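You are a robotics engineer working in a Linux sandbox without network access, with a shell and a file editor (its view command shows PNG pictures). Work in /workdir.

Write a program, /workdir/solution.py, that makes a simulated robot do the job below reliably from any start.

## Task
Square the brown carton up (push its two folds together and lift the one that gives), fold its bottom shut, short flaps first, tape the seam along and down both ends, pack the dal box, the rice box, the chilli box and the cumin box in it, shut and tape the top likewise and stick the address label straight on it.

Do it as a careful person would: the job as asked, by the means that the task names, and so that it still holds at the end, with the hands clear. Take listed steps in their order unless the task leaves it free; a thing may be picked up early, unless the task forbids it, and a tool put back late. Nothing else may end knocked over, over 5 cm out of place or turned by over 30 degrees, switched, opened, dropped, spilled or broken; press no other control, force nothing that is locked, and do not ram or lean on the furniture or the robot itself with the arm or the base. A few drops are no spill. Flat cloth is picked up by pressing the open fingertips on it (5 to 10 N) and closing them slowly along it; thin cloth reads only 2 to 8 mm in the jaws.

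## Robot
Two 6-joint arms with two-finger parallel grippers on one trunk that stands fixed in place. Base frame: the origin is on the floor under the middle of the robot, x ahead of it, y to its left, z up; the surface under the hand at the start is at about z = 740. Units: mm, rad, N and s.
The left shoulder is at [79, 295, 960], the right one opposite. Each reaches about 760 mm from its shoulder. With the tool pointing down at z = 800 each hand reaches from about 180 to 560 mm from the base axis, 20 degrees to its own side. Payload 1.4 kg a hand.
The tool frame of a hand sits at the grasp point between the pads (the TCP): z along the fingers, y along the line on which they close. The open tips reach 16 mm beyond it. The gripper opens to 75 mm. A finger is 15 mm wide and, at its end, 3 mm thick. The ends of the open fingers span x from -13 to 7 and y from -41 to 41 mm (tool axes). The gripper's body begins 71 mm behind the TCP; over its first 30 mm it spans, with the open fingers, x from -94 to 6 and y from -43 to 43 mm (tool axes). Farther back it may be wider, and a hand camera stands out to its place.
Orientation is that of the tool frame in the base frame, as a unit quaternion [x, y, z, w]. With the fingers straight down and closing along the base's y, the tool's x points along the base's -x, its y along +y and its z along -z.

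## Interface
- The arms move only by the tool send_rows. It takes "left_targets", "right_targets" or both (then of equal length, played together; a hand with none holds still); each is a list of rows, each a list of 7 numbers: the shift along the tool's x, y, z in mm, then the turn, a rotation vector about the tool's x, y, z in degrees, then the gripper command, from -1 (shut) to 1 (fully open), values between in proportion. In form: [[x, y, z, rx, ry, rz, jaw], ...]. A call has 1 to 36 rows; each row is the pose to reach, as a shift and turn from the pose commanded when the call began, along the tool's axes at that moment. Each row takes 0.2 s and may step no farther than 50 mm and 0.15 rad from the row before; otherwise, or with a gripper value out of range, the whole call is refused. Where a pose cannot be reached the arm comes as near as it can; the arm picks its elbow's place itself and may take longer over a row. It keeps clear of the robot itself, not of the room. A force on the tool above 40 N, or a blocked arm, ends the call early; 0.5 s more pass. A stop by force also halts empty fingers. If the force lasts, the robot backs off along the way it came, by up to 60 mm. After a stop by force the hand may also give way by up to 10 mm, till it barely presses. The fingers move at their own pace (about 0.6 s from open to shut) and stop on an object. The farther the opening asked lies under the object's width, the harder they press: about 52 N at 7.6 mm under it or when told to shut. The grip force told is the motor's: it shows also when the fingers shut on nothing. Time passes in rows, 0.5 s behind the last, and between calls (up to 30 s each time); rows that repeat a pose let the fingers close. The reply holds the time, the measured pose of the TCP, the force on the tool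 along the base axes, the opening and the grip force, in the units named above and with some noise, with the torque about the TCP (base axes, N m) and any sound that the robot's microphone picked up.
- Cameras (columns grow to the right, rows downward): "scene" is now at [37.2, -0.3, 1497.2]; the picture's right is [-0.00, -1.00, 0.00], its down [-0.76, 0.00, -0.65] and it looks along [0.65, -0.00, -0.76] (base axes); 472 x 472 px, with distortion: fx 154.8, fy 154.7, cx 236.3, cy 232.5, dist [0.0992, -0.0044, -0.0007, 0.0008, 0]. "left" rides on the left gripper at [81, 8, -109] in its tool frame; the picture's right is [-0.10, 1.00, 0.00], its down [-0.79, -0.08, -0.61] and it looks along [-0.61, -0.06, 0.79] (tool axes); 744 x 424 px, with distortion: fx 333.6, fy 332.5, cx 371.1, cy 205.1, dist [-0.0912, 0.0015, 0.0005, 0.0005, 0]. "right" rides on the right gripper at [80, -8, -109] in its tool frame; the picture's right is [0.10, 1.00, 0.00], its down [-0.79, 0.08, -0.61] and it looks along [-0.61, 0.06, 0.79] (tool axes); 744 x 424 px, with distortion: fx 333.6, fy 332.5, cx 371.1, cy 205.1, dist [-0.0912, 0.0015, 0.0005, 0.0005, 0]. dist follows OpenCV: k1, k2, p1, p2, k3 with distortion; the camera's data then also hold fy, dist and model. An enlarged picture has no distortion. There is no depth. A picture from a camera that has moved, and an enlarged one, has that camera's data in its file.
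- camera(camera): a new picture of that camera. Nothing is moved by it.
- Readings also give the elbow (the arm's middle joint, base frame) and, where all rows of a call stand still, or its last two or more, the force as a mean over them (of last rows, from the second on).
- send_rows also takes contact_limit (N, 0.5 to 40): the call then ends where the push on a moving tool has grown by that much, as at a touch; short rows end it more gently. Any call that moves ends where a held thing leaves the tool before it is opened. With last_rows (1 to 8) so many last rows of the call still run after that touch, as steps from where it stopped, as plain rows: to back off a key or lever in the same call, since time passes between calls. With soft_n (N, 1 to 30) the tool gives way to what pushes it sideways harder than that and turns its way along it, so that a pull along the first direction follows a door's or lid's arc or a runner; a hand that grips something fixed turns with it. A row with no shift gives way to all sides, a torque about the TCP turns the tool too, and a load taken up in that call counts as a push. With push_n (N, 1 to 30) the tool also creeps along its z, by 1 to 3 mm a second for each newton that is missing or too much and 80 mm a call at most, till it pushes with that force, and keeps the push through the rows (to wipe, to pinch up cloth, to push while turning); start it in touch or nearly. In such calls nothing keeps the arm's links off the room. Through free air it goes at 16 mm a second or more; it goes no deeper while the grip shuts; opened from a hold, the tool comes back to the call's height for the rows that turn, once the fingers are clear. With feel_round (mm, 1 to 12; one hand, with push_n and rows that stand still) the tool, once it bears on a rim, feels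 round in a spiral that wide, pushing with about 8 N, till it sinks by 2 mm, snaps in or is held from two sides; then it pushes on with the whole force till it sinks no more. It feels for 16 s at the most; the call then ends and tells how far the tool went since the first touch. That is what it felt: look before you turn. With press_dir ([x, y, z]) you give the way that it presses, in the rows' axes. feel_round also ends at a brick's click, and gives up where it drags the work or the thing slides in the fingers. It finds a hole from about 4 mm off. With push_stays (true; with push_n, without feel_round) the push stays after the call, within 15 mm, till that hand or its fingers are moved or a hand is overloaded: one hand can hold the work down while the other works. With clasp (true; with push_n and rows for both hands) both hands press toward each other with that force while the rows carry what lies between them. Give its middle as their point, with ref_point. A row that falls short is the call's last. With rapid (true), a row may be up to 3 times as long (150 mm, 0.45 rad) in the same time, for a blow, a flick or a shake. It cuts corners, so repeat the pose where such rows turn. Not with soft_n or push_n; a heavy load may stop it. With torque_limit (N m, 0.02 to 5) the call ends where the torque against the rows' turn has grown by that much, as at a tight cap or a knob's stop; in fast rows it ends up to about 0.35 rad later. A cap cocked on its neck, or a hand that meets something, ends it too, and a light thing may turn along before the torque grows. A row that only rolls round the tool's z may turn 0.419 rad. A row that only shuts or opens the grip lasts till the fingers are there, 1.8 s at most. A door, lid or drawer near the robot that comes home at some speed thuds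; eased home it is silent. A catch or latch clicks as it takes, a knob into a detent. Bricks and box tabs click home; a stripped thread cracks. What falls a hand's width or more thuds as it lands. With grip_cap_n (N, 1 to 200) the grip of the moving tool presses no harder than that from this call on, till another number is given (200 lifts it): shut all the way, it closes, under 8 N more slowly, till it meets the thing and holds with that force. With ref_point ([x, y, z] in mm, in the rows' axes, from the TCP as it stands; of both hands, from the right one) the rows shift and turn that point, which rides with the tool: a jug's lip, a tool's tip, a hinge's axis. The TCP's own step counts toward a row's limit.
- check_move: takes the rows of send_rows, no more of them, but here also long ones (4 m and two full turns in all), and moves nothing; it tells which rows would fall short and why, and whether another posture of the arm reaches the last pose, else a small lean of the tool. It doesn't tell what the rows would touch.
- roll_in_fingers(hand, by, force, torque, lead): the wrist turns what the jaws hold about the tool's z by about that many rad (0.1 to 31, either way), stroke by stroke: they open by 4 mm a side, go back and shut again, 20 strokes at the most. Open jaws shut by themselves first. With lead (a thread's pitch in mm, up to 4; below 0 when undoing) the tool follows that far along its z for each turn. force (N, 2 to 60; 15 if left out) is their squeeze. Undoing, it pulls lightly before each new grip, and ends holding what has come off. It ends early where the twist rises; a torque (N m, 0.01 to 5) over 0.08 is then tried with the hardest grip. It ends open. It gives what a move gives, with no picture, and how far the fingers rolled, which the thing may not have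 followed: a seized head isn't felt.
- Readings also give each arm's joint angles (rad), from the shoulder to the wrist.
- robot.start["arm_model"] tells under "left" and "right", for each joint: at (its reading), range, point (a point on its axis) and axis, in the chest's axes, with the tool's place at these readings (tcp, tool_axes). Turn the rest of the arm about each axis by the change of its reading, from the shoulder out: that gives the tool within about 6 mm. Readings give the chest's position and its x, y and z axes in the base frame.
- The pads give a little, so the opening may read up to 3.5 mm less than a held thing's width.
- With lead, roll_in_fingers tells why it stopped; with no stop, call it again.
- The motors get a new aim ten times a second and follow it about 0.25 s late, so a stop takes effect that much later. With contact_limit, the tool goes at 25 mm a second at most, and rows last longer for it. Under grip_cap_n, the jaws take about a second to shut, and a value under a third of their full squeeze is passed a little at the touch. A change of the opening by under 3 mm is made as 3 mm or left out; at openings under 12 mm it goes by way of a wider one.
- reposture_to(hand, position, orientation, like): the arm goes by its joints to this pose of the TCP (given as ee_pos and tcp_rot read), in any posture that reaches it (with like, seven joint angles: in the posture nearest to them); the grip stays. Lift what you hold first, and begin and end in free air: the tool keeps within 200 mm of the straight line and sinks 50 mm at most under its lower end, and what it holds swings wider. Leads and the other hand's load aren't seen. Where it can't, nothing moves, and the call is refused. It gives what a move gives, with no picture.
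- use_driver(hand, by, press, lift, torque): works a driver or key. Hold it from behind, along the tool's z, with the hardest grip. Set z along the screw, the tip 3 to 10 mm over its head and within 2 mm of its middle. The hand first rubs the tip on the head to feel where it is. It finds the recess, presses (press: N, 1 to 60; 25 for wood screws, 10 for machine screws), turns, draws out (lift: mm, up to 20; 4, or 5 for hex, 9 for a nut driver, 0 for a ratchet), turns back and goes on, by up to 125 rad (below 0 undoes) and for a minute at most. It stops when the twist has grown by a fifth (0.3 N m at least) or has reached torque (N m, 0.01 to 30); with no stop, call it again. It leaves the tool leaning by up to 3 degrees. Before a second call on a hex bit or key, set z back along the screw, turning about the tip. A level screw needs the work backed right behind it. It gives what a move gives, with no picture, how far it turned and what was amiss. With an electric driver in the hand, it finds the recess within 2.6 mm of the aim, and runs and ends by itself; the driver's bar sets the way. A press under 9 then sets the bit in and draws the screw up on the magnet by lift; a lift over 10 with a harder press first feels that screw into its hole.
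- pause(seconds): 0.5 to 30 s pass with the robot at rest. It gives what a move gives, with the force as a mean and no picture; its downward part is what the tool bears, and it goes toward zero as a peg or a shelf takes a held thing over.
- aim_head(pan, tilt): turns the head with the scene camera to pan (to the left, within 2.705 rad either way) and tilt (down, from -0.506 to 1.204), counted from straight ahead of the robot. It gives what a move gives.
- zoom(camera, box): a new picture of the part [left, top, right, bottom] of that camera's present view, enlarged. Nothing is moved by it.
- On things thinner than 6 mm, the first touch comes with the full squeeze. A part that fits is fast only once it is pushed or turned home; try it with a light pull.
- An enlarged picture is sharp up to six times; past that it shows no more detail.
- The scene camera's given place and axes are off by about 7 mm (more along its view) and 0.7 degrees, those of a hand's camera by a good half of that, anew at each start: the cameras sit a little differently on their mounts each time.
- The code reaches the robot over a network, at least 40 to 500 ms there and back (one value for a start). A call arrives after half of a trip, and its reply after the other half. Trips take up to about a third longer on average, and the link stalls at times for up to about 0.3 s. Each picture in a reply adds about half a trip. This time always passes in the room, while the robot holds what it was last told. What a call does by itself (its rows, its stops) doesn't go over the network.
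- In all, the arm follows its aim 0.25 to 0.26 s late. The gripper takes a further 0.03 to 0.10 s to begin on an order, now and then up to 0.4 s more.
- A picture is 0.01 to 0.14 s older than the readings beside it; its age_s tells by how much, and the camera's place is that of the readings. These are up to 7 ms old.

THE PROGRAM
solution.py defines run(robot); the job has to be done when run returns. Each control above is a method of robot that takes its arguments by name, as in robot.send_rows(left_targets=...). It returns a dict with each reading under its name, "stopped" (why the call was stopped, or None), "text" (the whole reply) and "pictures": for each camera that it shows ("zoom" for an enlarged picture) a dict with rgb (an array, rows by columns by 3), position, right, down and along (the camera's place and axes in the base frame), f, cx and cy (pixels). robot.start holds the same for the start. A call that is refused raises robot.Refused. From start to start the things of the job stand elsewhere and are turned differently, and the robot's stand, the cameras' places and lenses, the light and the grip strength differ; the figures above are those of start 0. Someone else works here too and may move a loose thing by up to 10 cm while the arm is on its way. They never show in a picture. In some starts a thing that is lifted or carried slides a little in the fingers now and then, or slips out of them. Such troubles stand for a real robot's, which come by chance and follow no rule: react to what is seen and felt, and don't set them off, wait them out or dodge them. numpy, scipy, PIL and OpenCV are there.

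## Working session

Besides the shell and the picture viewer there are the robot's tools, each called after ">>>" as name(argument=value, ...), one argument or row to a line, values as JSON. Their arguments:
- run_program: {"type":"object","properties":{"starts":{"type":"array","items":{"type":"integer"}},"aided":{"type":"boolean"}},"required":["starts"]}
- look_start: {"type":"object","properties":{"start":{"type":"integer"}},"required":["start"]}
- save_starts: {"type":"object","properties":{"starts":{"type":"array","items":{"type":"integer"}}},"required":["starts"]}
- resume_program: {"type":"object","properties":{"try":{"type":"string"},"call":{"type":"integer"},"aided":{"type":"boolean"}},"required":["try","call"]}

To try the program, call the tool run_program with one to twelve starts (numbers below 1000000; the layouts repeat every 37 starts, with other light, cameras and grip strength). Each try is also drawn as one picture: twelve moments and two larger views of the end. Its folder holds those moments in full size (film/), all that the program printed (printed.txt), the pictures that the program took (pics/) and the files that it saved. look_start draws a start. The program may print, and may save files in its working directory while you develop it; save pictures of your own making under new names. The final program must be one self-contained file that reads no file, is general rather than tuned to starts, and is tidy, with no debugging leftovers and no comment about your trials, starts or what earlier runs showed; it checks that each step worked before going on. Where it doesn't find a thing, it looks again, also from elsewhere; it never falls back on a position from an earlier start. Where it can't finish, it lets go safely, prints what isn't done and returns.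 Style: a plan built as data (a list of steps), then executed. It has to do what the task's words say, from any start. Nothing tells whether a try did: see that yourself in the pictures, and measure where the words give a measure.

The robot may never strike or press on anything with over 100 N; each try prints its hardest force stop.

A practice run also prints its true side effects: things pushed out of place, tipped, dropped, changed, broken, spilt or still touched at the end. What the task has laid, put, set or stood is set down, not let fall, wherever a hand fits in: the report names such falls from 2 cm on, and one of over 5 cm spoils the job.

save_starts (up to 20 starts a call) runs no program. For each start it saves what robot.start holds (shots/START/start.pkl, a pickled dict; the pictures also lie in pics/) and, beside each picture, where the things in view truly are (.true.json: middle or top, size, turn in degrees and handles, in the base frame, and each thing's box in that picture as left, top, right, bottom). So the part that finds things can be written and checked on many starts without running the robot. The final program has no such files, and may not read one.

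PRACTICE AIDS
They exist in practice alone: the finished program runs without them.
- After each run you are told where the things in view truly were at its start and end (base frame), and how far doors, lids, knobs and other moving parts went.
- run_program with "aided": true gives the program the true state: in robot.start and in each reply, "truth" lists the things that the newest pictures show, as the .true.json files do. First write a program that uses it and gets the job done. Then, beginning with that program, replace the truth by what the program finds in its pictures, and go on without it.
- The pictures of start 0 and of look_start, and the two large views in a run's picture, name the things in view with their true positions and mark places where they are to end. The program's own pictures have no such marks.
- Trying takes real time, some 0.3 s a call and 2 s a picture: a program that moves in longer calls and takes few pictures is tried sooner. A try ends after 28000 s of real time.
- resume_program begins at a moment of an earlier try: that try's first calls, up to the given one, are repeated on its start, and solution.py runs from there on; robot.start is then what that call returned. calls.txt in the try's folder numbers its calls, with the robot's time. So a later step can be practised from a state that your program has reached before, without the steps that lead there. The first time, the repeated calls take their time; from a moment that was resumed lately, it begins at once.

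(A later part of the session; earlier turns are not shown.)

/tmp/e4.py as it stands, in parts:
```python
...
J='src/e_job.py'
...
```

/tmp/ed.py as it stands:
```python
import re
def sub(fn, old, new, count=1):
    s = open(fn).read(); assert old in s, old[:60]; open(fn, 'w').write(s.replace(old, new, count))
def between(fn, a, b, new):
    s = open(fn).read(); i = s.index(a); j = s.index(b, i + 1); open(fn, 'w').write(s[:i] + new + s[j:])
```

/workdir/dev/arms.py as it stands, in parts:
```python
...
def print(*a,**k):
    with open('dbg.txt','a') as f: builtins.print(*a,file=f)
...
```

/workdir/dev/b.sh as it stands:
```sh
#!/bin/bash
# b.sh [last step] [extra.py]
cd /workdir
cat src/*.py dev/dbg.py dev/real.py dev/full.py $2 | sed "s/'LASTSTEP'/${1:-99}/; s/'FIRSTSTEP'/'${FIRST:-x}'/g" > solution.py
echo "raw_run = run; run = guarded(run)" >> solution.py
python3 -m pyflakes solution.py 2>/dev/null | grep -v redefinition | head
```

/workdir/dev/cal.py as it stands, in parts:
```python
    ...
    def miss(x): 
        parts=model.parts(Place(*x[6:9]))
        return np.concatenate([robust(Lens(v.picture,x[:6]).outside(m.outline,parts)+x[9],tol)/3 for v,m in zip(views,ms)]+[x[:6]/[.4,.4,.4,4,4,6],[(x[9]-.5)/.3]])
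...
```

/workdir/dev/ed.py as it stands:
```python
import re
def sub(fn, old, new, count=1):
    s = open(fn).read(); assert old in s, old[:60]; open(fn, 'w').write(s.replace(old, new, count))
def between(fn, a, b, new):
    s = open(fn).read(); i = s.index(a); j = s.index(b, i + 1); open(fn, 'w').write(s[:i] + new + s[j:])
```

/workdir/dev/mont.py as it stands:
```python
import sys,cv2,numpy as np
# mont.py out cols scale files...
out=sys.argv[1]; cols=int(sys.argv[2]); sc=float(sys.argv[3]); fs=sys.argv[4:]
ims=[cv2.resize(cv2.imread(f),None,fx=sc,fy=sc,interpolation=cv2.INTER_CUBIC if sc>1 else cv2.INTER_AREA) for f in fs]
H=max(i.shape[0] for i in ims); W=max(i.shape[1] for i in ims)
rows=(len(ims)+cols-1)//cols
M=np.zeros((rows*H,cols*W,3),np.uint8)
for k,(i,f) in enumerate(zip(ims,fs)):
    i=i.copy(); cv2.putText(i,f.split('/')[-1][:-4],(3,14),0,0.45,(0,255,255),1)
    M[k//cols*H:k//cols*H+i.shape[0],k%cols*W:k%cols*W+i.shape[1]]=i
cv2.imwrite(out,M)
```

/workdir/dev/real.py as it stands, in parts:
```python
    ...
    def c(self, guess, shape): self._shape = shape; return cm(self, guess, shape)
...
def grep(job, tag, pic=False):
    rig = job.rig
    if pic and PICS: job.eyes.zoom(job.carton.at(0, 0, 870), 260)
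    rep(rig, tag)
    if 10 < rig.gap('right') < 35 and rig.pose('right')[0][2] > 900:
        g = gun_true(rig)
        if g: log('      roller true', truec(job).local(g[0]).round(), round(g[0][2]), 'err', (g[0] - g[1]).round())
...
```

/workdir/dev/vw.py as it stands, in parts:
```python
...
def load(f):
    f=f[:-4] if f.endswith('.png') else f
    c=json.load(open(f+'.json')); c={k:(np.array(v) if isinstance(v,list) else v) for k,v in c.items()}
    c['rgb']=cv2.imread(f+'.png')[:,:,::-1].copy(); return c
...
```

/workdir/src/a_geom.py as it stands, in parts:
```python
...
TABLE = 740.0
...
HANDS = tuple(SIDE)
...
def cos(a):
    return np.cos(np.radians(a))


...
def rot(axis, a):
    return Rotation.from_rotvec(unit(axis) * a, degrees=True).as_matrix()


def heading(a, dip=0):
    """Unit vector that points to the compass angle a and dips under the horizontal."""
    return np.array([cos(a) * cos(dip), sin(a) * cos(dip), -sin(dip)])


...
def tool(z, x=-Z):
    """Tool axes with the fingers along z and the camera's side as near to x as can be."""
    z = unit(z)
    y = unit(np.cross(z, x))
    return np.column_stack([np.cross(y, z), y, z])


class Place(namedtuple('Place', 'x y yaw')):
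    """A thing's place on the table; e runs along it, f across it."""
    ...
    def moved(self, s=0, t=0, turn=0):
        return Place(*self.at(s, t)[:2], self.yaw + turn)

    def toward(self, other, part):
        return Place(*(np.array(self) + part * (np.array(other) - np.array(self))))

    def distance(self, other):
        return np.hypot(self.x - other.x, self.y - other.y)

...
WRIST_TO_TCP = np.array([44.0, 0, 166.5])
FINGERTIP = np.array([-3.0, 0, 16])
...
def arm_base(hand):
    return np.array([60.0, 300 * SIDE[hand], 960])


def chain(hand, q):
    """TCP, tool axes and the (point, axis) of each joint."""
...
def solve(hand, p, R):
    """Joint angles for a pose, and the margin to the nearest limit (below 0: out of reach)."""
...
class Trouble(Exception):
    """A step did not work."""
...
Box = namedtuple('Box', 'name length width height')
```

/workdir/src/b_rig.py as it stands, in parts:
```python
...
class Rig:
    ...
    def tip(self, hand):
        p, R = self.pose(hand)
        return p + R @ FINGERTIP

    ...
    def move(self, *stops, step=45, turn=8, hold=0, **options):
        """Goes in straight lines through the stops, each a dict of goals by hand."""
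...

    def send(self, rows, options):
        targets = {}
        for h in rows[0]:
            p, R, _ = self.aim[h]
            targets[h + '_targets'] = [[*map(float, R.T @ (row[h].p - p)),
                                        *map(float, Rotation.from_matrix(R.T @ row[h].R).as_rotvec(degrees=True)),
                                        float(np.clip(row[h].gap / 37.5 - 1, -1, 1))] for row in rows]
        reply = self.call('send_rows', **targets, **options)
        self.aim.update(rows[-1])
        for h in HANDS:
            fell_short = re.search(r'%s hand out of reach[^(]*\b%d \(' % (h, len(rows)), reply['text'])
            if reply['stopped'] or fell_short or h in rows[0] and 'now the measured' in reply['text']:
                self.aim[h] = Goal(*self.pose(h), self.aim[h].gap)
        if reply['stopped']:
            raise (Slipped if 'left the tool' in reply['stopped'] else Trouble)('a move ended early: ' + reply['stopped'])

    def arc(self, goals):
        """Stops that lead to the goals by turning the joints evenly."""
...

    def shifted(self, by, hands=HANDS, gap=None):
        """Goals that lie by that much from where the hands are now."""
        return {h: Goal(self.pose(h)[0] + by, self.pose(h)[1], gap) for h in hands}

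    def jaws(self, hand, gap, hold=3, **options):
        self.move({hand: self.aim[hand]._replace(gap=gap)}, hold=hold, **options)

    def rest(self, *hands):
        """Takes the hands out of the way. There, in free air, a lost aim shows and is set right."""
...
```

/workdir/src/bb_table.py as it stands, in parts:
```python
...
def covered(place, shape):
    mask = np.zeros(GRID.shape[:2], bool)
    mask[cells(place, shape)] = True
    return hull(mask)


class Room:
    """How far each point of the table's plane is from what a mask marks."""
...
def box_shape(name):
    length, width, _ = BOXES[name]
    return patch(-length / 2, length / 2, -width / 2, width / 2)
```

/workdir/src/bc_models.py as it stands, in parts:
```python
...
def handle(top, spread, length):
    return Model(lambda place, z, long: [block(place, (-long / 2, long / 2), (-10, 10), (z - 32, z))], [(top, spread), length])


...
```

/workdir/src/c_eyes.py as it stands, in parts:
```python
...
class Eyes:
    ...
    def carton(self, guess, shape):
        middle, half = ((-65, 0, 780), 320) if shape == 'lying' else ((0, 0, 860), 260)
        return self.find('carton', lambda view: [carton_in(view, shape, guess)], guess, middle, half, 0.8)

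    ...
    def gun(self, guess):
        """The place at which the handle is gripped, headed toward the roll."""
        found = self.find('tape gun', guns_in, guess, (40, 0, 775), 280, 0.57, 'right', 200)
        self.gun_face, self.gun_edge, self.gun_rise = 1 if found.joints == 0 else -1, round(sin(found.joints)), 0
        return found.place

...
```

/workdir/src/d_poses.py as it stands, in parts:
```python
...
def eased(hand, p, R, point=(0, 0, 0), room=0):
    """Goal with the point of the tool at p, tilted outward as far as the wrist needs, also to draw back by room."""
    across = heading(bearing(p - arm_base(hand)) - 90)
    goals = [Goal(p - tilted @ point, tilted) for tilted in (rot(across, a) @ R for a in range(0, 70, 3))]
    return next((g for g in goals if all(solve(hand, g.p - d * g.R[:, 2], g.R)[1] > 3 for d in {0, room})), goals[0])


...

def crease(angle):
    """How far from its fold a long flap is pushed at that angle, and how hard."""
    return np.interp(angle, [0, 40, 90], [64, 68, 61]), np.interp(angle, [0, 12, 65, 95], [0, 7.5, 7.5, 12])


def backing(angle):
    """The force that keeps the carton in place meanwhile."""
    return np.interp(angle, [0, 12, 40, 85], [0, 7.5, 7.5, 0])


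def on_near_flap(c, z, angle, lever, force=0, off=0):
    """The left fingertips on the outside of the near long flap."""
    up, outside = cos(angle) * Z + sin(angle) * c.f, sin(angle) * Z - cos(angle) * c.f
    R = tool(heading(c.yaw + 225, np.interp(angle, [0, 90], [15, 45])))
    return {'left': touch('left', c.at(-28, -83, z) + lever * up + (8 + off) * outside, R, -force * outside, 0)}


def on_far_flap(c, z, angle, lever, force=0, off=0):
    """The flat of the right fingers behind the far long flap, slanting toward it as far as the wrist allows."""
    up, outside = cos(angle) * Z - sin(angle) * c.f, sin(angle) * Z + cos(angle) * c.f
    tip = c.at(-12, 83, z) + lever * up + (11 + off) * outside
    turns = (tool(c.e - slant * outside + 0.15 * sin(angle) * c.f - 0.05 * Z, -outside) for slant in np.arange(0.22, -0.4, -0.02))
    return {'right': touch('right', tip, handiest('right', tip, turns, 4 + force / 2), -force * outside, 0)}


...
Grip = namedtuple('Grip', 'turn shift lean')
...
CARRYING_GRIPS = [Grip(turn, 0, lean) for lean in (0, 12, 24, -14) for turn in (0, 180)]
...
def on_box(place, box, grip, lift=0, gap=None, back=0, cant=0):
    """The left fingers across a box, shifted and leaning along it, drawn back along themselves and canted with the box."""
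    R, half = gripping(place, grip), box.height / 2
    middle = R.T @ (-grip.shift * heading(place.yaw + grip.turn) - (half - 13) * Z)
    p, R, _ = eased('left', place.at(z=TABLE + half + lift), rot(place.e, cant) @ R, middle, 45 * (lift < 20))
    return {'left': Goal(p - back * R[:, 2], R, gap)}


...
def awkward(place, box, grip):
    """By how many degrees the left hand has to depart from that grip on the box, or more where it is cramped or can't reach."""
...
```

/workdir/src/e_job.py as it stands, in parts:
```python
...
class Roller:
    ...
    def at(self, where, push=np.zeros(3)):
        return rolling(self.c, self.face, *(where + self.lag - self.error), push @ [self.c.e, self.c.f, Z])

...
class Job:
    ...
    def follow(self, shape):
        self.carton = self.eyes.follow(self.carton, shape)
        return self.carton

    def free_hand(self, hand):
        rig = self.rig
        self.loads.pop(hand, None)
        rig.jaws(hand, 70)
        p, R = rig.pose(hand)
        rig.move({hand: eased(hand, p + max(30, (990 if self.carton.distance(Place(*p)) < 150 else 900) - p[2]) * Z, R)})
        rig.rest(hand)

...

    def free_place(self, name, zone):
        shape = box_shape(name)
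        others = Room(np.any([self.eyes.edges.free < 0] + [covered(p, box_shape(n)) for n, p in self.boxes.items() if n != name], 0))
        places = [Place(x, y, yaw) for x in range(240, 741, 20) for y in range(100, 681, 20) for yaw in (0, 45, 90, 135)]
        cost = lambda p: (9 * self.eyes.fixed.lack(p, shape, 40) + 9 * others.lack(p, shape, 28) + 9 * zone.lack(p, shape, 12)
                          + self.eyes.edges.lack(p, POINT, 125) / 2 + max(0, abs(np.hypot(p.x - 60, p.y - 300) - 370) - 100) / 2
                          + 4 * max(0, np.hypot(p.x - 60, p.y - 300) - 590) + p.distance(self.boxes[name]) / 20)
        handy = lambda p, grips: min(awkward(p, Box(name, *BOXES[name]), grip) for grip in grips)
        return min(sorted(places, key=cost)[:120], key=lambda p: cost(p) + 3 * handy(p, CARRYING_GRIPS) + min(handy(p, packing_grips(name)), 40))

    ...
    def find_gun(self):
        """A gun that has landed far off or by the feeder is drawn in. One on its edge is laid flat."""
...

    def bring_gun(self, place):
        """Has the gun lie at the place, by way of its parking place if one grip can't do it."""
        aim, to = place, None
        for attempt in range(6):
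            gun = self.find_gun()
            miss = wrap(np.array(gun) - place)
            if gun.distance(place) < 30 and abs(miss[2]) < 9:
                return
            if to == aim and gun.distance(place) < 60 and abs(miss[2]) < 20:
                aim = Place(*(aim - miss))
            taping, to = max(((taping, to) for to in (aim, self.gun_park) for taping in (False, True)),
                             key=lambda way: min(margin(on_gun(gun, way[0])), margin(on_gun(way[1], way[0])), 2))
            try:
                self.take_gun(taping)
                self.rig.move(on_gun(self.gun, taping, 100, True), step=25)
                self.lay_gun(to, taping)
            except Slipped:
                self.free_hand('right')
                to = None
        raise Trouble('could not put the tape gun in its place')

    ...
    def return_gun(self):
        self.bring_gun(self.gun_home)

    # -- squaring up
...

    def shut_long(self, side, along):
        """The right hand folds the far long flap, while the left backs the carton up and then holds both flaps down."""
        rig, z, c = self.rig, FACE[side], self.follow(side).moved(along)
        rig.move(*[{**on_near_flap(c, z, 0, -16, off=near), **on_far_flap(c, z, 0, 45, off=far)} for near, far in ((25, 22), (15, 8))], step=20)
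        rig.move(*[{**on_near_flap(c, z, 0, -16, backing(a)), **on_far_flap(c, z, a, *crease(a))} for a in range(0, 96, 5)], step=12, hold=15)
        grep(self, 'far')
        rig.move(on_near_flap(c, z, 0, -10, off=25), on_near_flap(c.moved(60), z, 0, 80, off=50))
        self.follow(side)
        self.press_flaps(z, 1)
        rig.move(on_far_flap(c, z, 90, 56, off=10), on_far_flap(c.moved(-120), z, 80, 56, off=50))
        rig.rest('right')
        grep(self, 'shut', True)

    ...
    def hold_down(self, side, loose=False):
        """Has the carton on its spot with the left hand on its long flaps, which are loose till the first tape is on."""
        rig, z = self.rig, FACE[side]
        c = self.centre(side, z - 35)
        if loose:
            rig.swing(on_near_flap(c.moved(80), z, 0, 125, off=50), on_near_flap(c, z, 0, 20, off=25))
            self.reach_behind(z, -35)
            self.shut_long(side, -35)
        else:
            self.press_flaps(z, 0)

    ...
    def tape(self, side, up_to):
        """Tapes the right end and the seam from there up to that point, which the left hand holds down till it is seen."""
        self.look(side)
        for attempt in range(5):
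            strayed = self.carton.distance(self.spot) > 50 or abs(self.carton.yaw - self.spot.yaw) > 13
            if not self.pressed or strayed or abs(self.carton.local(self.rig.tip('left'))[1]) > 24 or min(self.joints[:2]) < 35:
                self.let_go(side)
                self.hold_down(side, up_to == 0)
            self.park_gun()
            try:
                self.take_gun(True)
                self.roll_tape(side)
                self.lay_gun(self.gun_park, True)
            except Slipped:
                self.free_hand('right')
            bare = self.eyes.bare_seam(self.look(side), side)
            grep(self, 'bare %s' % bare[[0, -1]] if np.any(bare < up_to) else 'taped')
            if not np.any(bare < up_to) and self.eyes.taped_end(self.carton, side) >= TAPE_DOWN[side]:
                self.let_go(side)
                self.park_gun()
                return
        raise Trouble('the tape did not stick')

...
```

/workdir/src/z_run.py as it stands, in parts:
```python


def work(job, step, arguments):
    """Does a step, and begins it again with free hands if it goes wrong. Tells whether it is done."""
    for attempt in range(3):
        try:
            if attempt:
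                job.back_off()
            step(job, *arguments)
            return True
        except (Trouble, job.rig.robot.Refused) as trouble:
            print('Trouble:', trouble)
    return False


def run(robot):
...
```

```bash
cd /workdir; python3 - <<'E'
exec(open('dev/ed.py').read())
sub('src/b_rig.py',"""        self.aim.update(rows[-1])
        for h in HANDS:
            fell_short = re.search(r'%s hand out of reach[^(]*\\b%d \\(' % (h, len(rows)), reply['text'])
""","""        barred = re.search(r'\\(row (\\d+): the arm would meet', reply['text'])
        done = int(barred.group(1)) if barred else len(rows)
        self.aim.update(rows[done - 1])
        for h in HANDS:
            fell_short = re.search(r'%s hand out of reach[^(]*\\b%d \\(' % (h, done), reply['text'])
""")
sub('src/b_rig.py',"""('a move ended early: ' + reply['stopped'])
""","""('a move ended early: ' + reply['stopped'])
        self.move(*rows[done:], **options)
""")
sub('src/b_rig.py',"""    def send(self, rows, options):
""","""    def send(self, rows, options):
        \"\"\"A row that would meet the robot itself ends the call, so the rows after it are sent anew.\"\"\"
""")
between('src/b_rig.py',"    def shifted(","    def jaws(","")
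sub('src/d_poses.py',"""def crease(angle):
    \"\"\"How far from its fold a long flap is pushed at that angle, and how hard.\"\"\"
""","""def crease(angle, again=False):
    \"\"\"How far from its fold a long flap is pushed at that angle, and how hard. One that was folded before stands ajar.\"\"\"
    if again:
        return 58, np.interp(angle, [35, 60, 95], [0, 5, 12])
""")
sub('src/d_poses.py',"""def backing(angle):""","""def backing(angle, again=False):""")
sub('src/d_poses.py',"""    return np.interp(angle, [0, 12, 40, 85], [0, 7.5, 7.5, 0])""","""    return np.interp(angle, [30, 50, 85], [0, 2.5, 0]) if again else np.interp(angle, [0, 12, 40, 85], [0, 7.5, 7.5, 0])""")
sub('src/d_poses.py',"""    \"\"\"The left fingertips on the outside of the near long flap.\"\"\"
""","""    \"\"\"The left fingertips on the outside of the near long flap; steeper and more from the side if that is close to the robot.\"\"\"
""")
sub('src/d_poses.py',"""    R = tool(heading(c.yaw + 225, np.interp(angle, [0, 90], [15, 45])))
""","""    cramp = np.interp(c.x, [395, 435], [13, 0])
    R = tool(heading(c.yaw + 225 - cramp * cos(angle), np.interp(angle, [0, 90], [15 + cramp, 45])))
""")
sub('src/d_poses.py',"""    p, R, _ = eased('left', place.at(z=TABLE + half + lift), rot(place.e, cant) @ R, middle, 45 * (lift < 20))
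""","""    clear_of_robot = rot(Y, np.interp(place.x - (R @ (middle + WRIST_TO_TCP))[0], [205, 245], [24, 0]))
    p, R, _ = eased('left', place.at(z=TABLE + half + lift), clear_of_robot @ rot(place.e, cant) @ R, middle, 45 * (lift < 20))
""")
sub('src/e_job.py',"""    def shut_long(self, side, along):""","""    def shut_long(self, side, along, again=False):""")
sub('src/e_job.py',"""backing(a)), **on_far_flap(c, z, a, *crease(a))} for a in range(0, 96, 5)], step=12, hold=15)
        grep(self, 'far')
        rig.move(on_near_flap(c, z, 0, -10, off=25), on_near_flap(c.moved(60), z, 0, 80, off=50))
        self.follow(side)
""","""backing(a, again)), **on_far_flap(c, z, a, *crease(a, again))}
                   for a in range(0, 96, 5)], step=12, hold=15)
        grep(self, 'far')
        rig.move(on_near_flap(c, z, 0, -10, off=25), on_near_flap(c.moved(60), z, 0, 80, off=50))
        self.follow(side)
        if self.strayed(1.3) or rig.tip('right')[2] > z + 25 + 25 * again:
            rig.move(on_far_flap(c, z, 70, 56, off=20), on_far_flap(c.moved(-120), z, 70, 56, off=50), step=20)
            rig.rest()
            raise Trouble('the far long flap did not fold as it should')
""")
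sub('src/e_job.py',"""            self.shut_long(side, -35)
""","""            self.shut_long(side, -35, min(self.joints[:2]) > 25)
""")
sub('src/e_job.py',"""            strayed = self.carton.distance(self.spot) > 50 or abs(self.carton.yaw - self.spot.yaw) > 13
            if not self.pressed or strayed or""","""            if not self.pressed or self.strayed() or""")
sub('src/e_job.py',"""    def free_hand(self, hand):""","""    def strayed(self, leeway=1):
        return self.carton.distance(self.spot) > 50 * leeway or abs(self.carton.yaw - self.spot.yaw) > 13 * leeway

    def free_hand(self, hand):""")
sub('src/e_job.py',"""        others = Room(np.any([self.eyes.edges.free < 0] + [covered(p, box_shape(n)) for n, p in self.boxes.items() if n != name], 0))
""","""        shoulder = Place(*arm_base('left'))
        taken = [covered(p.toward(shoulder._replace(yaw=p.yaw), part), box_shape(n))
                 for n, p in self.boxes.items() if n != name for part in {0, 0.14 * (p.distance(shoulder) > 570)}]
        others = Room(np.any([self.eyes.edges.free < 0] + taken, 0))
""")
sub('src/e_job.py',"""    def free_place(self, name, zone):
""","""    def free_place(self, name, zone):
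        \"\"\"A place for the box outside the zone, which leaves the way to the boxes that lie far off open.\"\"\"
""")
E
grep -n "shifted" src/*.py dev/dbg.py dev/real.py dev/full.py | cut -c1-120; cat src/bb_table.py; sed -n '/^Box = /,$p' src/a_geom.py; sed -n 1,35p src/bc_models.py | grep -v '^$'
```

```text
src/d_poses.py:185:    """The left fingers across a box, shifted and leaning along it, drawn back along themselves and c


# ---------------------------------------------------------------- room on the table

def patch(s0, s1, t0, t1):
    """Points (s, t) that cover a rectangle."""
    return np.stack(np.meshgrid(*(np.linspace(a, b, 2 + int((b - a) / 25)) for a, b in ((s0, s1), (t0, t1)))), -1).reshape(-1, 2)


def cells(place, shape):
    xy = np.array(place[:2]) + shape @ [place.e[:2], place.f[:2]]
    return tuple(np.clip(np.rint((xy - GRID[0, 0, :2]) / CELL).astype(int), 0, np.array(GRID.shape[:2]) - 1).T)


def covered(place, shape):
    mask = np.zeros(GRID.shape[:2], bool)
    mask[cells(place, shape)] = True
    return hull(mask)


class Room:
    """How far each point of the table's plane is from what a mask marks."""

    def __init__(self, taken):
        self.free = CELL * (ndimage.distance_transform_edt(~taken) - ndimage.distance_transform_edt(taken))

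    def lack(self, place, shape, margin):
        """By how much the shape comes nearer than the margin."""
        return max(0, margin - self.free[cells(place, shape)].min())


def table_map(view):
    """The table top, and the leaflet and label feeder on it, as masks on the grid; and the table's colour."""
    colour = view.sample(view.colour, GRID)
    middle = colour[40:110, 80:280].reshape(-1, 3)
    middle = middle[(np.hypot(middle[:, 1], middle[:, 2]) < 0.2) & (middle[:, 0] > np.median(middle[:, 0]) - 0.4)]
    grey = np.median(middle, 0)
    light, red, green = np.moveaxis(colour - grey, -1, 0)
    near = (GRID[..., 0] > 200) & (GRID[..., 0] < 830)
    labels, _ = ndimage.label(ndimage.binary_opening(
        near & (abs(red) < 0.06) & (abs(green) < 0.05) & (light > -0.7) & (light < 0.3), iterations=3))
    top = hull((labels > 0) & (np.bincount(labels.ravel())[labels] > 1500))
    plain = ndimage.binary_erosion(top, iterations=6) & (abs(red) < 0.25) & (abs(green) < 0.1)
    fixed = ndimage.binary_closing(plain & ((light > 0.2) | (light < -0.9)), iterations=2)
    return top, ndimage.binary_opening(fixed, iterations=4), grey


GUN_SHAPE = np.vstack([patch(-98, 20, -15, 15), patch(45, 150, -79, 26), patch(180, 208, 20, 45)])
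FEEDER_SHAPE = patch(-60, 70, -55, 55)
FLAT_SHAPE = patch(-290, 120, -136, 136)
PRISING_ZONE = patch(-415, 285, -140, 95)
WORK_ZONE = np.vstack([patch(-380, 352, -120, 90), patch(-150, 150, -175, 175)])
POINT = np.zeros((1, 2))


def box_shape(name):
    length, width, _ = BOXES[name]
    return patch(-length / 2, length / 2, -width / 2, width / 2)
Box = namedtuple('Box', 'name length width height')
# ---------------------------------------------------------------- what the things look like
# parts(place, *joints) gives convex parts, of which the first few may show only faintly and the last few hide the others;
# a joint has a usual value and a spread
Model = namedtuple('Model', 'parts joints faint hiding', defaults=[0, 0])
def block(place, s, t, z):
    return place.points(list(product(s, t, z)))
def upright(top):
    """The carton with the side to be shut at that height. Its joints are its near, far, left and right flap, its shear
    and, while it stands on its other flaps, how far the near one of those is bent in."""
    def parts(c, near, far, left, right, shear, foot=0):
        flap = lambda a: ((0, top), (FLAP * sin(a), top + FLAP * cos(a)))
        section = ((-HALF, top), (HALF, top), (HALF, TABLE), (FLAP * sin(max(foot, -2)) - HALF, TABLE), (-HALF, top - HEIGHT + 1))
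        local = [[(s, t, z) for s in (-END, END) for t, z in section],
                 *[[(s, way * (HALF - d), z) for s in (3 - END, END - 3) for d, z in flap(a)] for way, a in ((-1, near), (1, far))],
                 *[[(way * (END - d), t, z) for t in (3 - HALF, HALF - 3) for d, z in flap(a)] for way, a in ((1, left), (-1, right))]]
        return [c.points(np.array(part) @ [X, [sin(shear), cos(shear), 0], Z]) for part in local]
    return parts
def lying(c, angle):
    """The carton on its long wall, with its short walls raised by the angle."""
    angle = np.clip(angle, -5, 125)
    layers = ((0, 4), (0, 11), (-172 * cos(angle), 6 + 172 * sin(angle)))
    return [c.points([(s + shift, t, TABLE + z) for s in (-121, 121) for t in (-137, 137) for shift, z in layers])]
UP, AJAR, DOWN, LOOSE, RIGID = (0, 2), (55, 8), (89, 0.3), (0, 10), (0, 0.3)
LONG_FLAPS = ((DOWN, DOWN), (AJAR, DOWN), *product((AJAR, UP), repeat=2))
```

```bash
cd /workdir; python3 - <<'E'
import json,subprocess
for n in (30,34):
    seen={}
    for c in ('scene','left','right'):
        d=json.load(open(f'shots/{n}/pics/000_{c}.true.json'))
        for t in (d if isinstance(d,list) else d.get('things',[])):
            if 'flap' in t['name'] or 'wall' in t['name']: continue
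            seen[t['name']]=(t.get('centre') or t.get('top'),t.get('yaw'))
    print(n,seen)
subprocess.run('python3 dev/mont.py v/a.png 2 1.7 shots/30/pics/000_scene.png shots/34/pics/000_scene.png',shell=True)
E
```

```text
30 {'brown carton': ([239.0, -204.0, 742.0], -132.0), 'dal box': ([458.0, 119.0, 773.0], -3.0), 'brown carton inside': ([206.0, -174.0, 828.0], -132.0), 'rice box': ([364.0, -48.0, 773.0], -129.0), 'chilli box': ([501.0, -43.0, 770.0], 127.0), 'cumin box': ([569.0, -193.0, 770.0], -109.0), 'address label': ([141.0, -662.0, 815.0], -158.0), 'leaflet': ([475.0, -512.0, 873.0], -136.0)}
34 {'brown carton': ([246.0, -219.0, 742.0], -139.0), 'dal box': ([345.0, 53.0, 773.0], -144.0), 'brown carton inside': ([217.0, -185.0, 828.0], -139.0), 'rice box': ([469.0, 52.0, 773.0], -147.0), 'chilli box': ([620.0, -2.0, 770.0], -147.0), 'cumin box': ([670.0, -202.0, 770.0], -101.0), 'address label': ([233.0, -652.0, 815.0], -125.0), 'leaflet': ([497.0, -480.0, 873.0], -131.0)}
```

View /workdir/v/a.png

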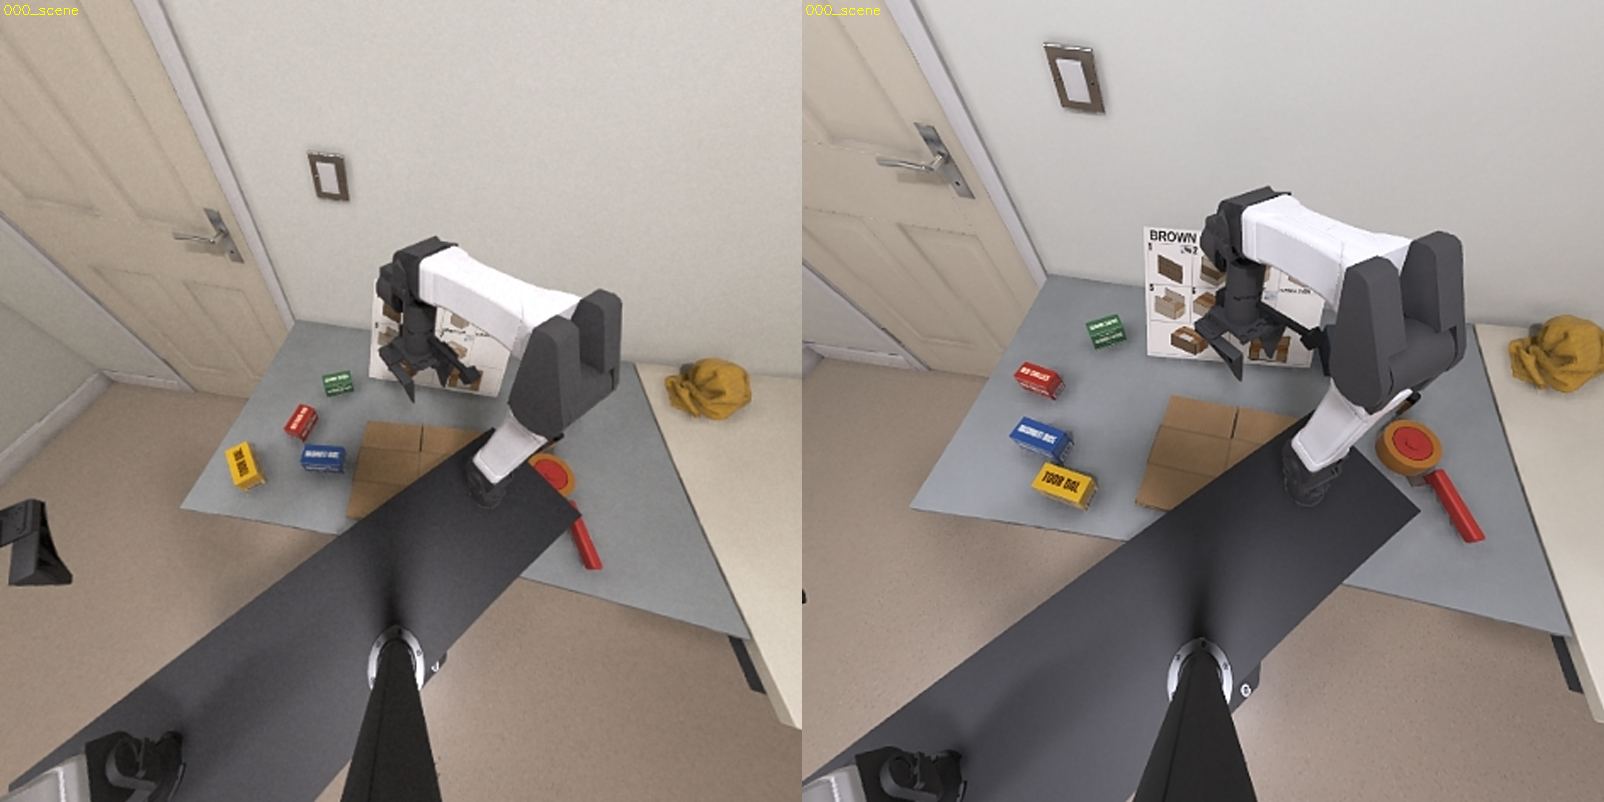

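```bash
cd /workdir; python3 - <<'E'
exec(open('dev/ed.py').read())
sub('src/e_job.py',"""    def bring_gun(self, place):
        \"\"\"Has the gun lie at the place, by way of its parking place if one grip can't do it.\"\"\"
""","""    def bring_gun(self, place, within=30):
        \"\"\"Has the gun lie at the place, by way of its parking place if one grip can't do it.\"\"\"
""")
sub('src/e_job.py',"if gun.distance(place) < 30 and abs(miss[2]) < 9:","if gun.distance(place) < min(30, within + 4 * attempt) and abs(miss[2]) < 9:")
sub('src/e_job.py',"""        self.bring_gun(self.gun_home)
""","""        \"\"\"A gun that has come to lie on its other face has its roll on the other side of the handle.\"\"\"
        self.find_gun()
        self.bring_gun(self.gun_home.moved(t=-18 * (self.eyes.gun_face < 0)), 16)
""")
sub('src/z_run.py',"except (Trouble, job.rig.robot.Refused) as trouble:","except Exception as trouble:")
E
cat dev/full.py | cut -c1-200; grep -n "def guarded" -A12 dev/*.py | cut -c1-160 | head -20; cat > /tmp/t2.py <<'E'
exec(''.join(open(f).read() for f in sorted(__import__('glob').glob('/workdir/src/*.py'))))
np.set_printoptions(suppress=True,precision=0,linewidth=200)
def sh(n,G):
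    G=G['left']; q,m=solve('left',G.p,G.R); _,_,J=chain('left',q); return '%s tip%s w%s m%.0f'%(n,G.p+G.R@FINGERTIP,J[4][0],m)
for c in (Place(397,46,92),Place(420,0,87),Place(445,30,91)):
    z=845
    print(c); 
    for n,G in [('wp',on_near_flap(c.moved(200),z,0,135,0,60)),('wp2',on_near_flap(c.moved(100),z,0,125,0,50)),('0',on_near_flap(c.moved(60),z,0,61,0,12)),('30',on_near_flap(c.moved(60),z,30,70,9)),('95',on_near_flap(c.moved(60),z,95,61,12)),('back',on_near_flap(c.moved(-30),z,0,-16,off=25)),('back7',on_near_flap(c.moved(-30),z,0,-16,7.5)),('low',on_near_flap(c.moved(60),z,0,20,off=25))]: print('  ',sh(n,G))
box=Box('chilli',85,45,60)
for at in (Place(210,149,102),Place(260,300,20),Place(300,450,70)):
    print([round(awkward(at,box,g)) for g in CARRYING_GRIPS], sh('',on_box(at,box,Grip(0,0,0))))
E
python3 /tmp/t2.py
```

```text
print = lambda *a: log('>>', *a)
def run(robot):
    job = Job(robot); restore(job); first = getattr(job, 'step', 0) + (0 if not hasattr(job, 'done') else job.done)
    if 'FIRSTSTEP'.isdigit(): first = int('FIRSTSTEP')
    for k, (what, step, *args) in list(enumerate(PLAN))[first:LAST if LAST > 0 else first - LAST]:
        job.step, job.done = k, 0
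        log('==', k, what, 'call', NCALL[0], 't=%.0f' % job.rig.state['time'])
        if not work(job, step, args):
            work(job, Job.back_off, []); log('== GAVE UP'); return
        if k == 0: log('== spot', np.round(job.spot), 'flat', np.round(job.flat_spot), 'park', np.round(job.gun_park))
        job.done = 1; job.rig.pause(0.5); save_state(job.rig)
    log('== END', 't=%.0f' % job.rig.state['time'])
LAST = int('LASTSTEP')
dev/dbg.py:73:def guarded(f):
dev/dbg.py-74-    def run(robot):
dev/dbg.py-75-        try: f(robot)
dev/dbg.py-76-        except Exception: log(traceback.format_exc()[-200:].replace('\n', ' '))
dev/dbg.py-77-        try: robot.camera(camera='scene')
dev/dbg.py-78-        except Exception: pass
dev/dbg.py-79-    return run
Place(x=397, y=46, yaw=92)
   wp tip[240. 213. 980.] w[ 161.  330. 1102.] m30
   wp2 tip[254. 113. 970.] w[ 174.  231. 1092.] m21
   0 tip[293.  74. 906.] w[ 214.  192. 1028.] m14
   30 tip[366.  96. 910.] w[ 271.  184. 1045.] m28
   95 tip[310. 118. 790.] w[280. 156. 971.] m32
   back tip[283. -16. 829.] w[201. 102. 948.] m17
   back7 tip[347.  -8. 854.] w[237. 102. 959.] m22
   low tip[280.  74. 865.] w[201. 192. 987.] m6
Place(x=420, y=0, yaw=87)
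   wp tip[278. 180. 980.] w[ 172.  304. 1071.] m14
   wp2 tip[283.  79. 970.] w[ 182.  204. 1066.] m14
   0 tip[319.  37. 906.] w[ 220.  163. 1004.] m12
   30 tip[388.  56. 905.] w[ 283.  150. 1028.] m29
   95 tip[337.  78. 785.] w[313. 120. 965.] m44
   back tip[301. -52. 829.] w[208.  74. 931.] m21
   back7 tip[362. -44. 854.] w[244.  73. 941.] m19
   low tip[306.  38. 865.] w[207. 163. 963.] m7
Place(x=445, y=30, yaw=91)
   wp tip[291. 199. 980.] w[ 172.  314. 1067.] m12
   wp2 tip[303. 100. 970.] w[ 184.  215. 1057.] m10
   0 tip[341.  60. 906.] w[222. 175. 993.] m9
   30 tip[407.  84. 903.] w[ 288.  168. 1021.] m27
   95 tip[357. 101. 785.] w[331. 142. 965.] m44
   back tip[330. -30. 829.] w[211.  85. 916.] m7
   back7 tip[386. -15. 851.] w[247.  86. 924.] m7
   low tip[328.  60. 865.] w[209. 175. 952.] m4
[16, 65, 18, 42, 29, 43, 22, 113]  tip[211. 146. 771.] w[268. 106. 944.] m47
[427, 1, 407, 2, 400, 3, 463, 5]  tip[258. 299. 772.] w[270. 285. 958.] m-38
[209, 1, 157, 2, 112, 3, 278, 2]  tip[299. 447. 771.] w[285. 409. 953.] m-18
```

```bash
cd /workdir; sed -i "1s/.*/print = lambda *a: log('>>', *a, *([] if isinstance(a[-1], (Trouble, str)) else ['Traceback', traceback.format_exc()[-400:].replace(chr(10), ' ')]))/" dev/full.py; cp -r src src_bak12; dev/b.sh; python3 -c "import ast;ast.parse(open('solution.py').read())"
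```

```text
(no output)
```

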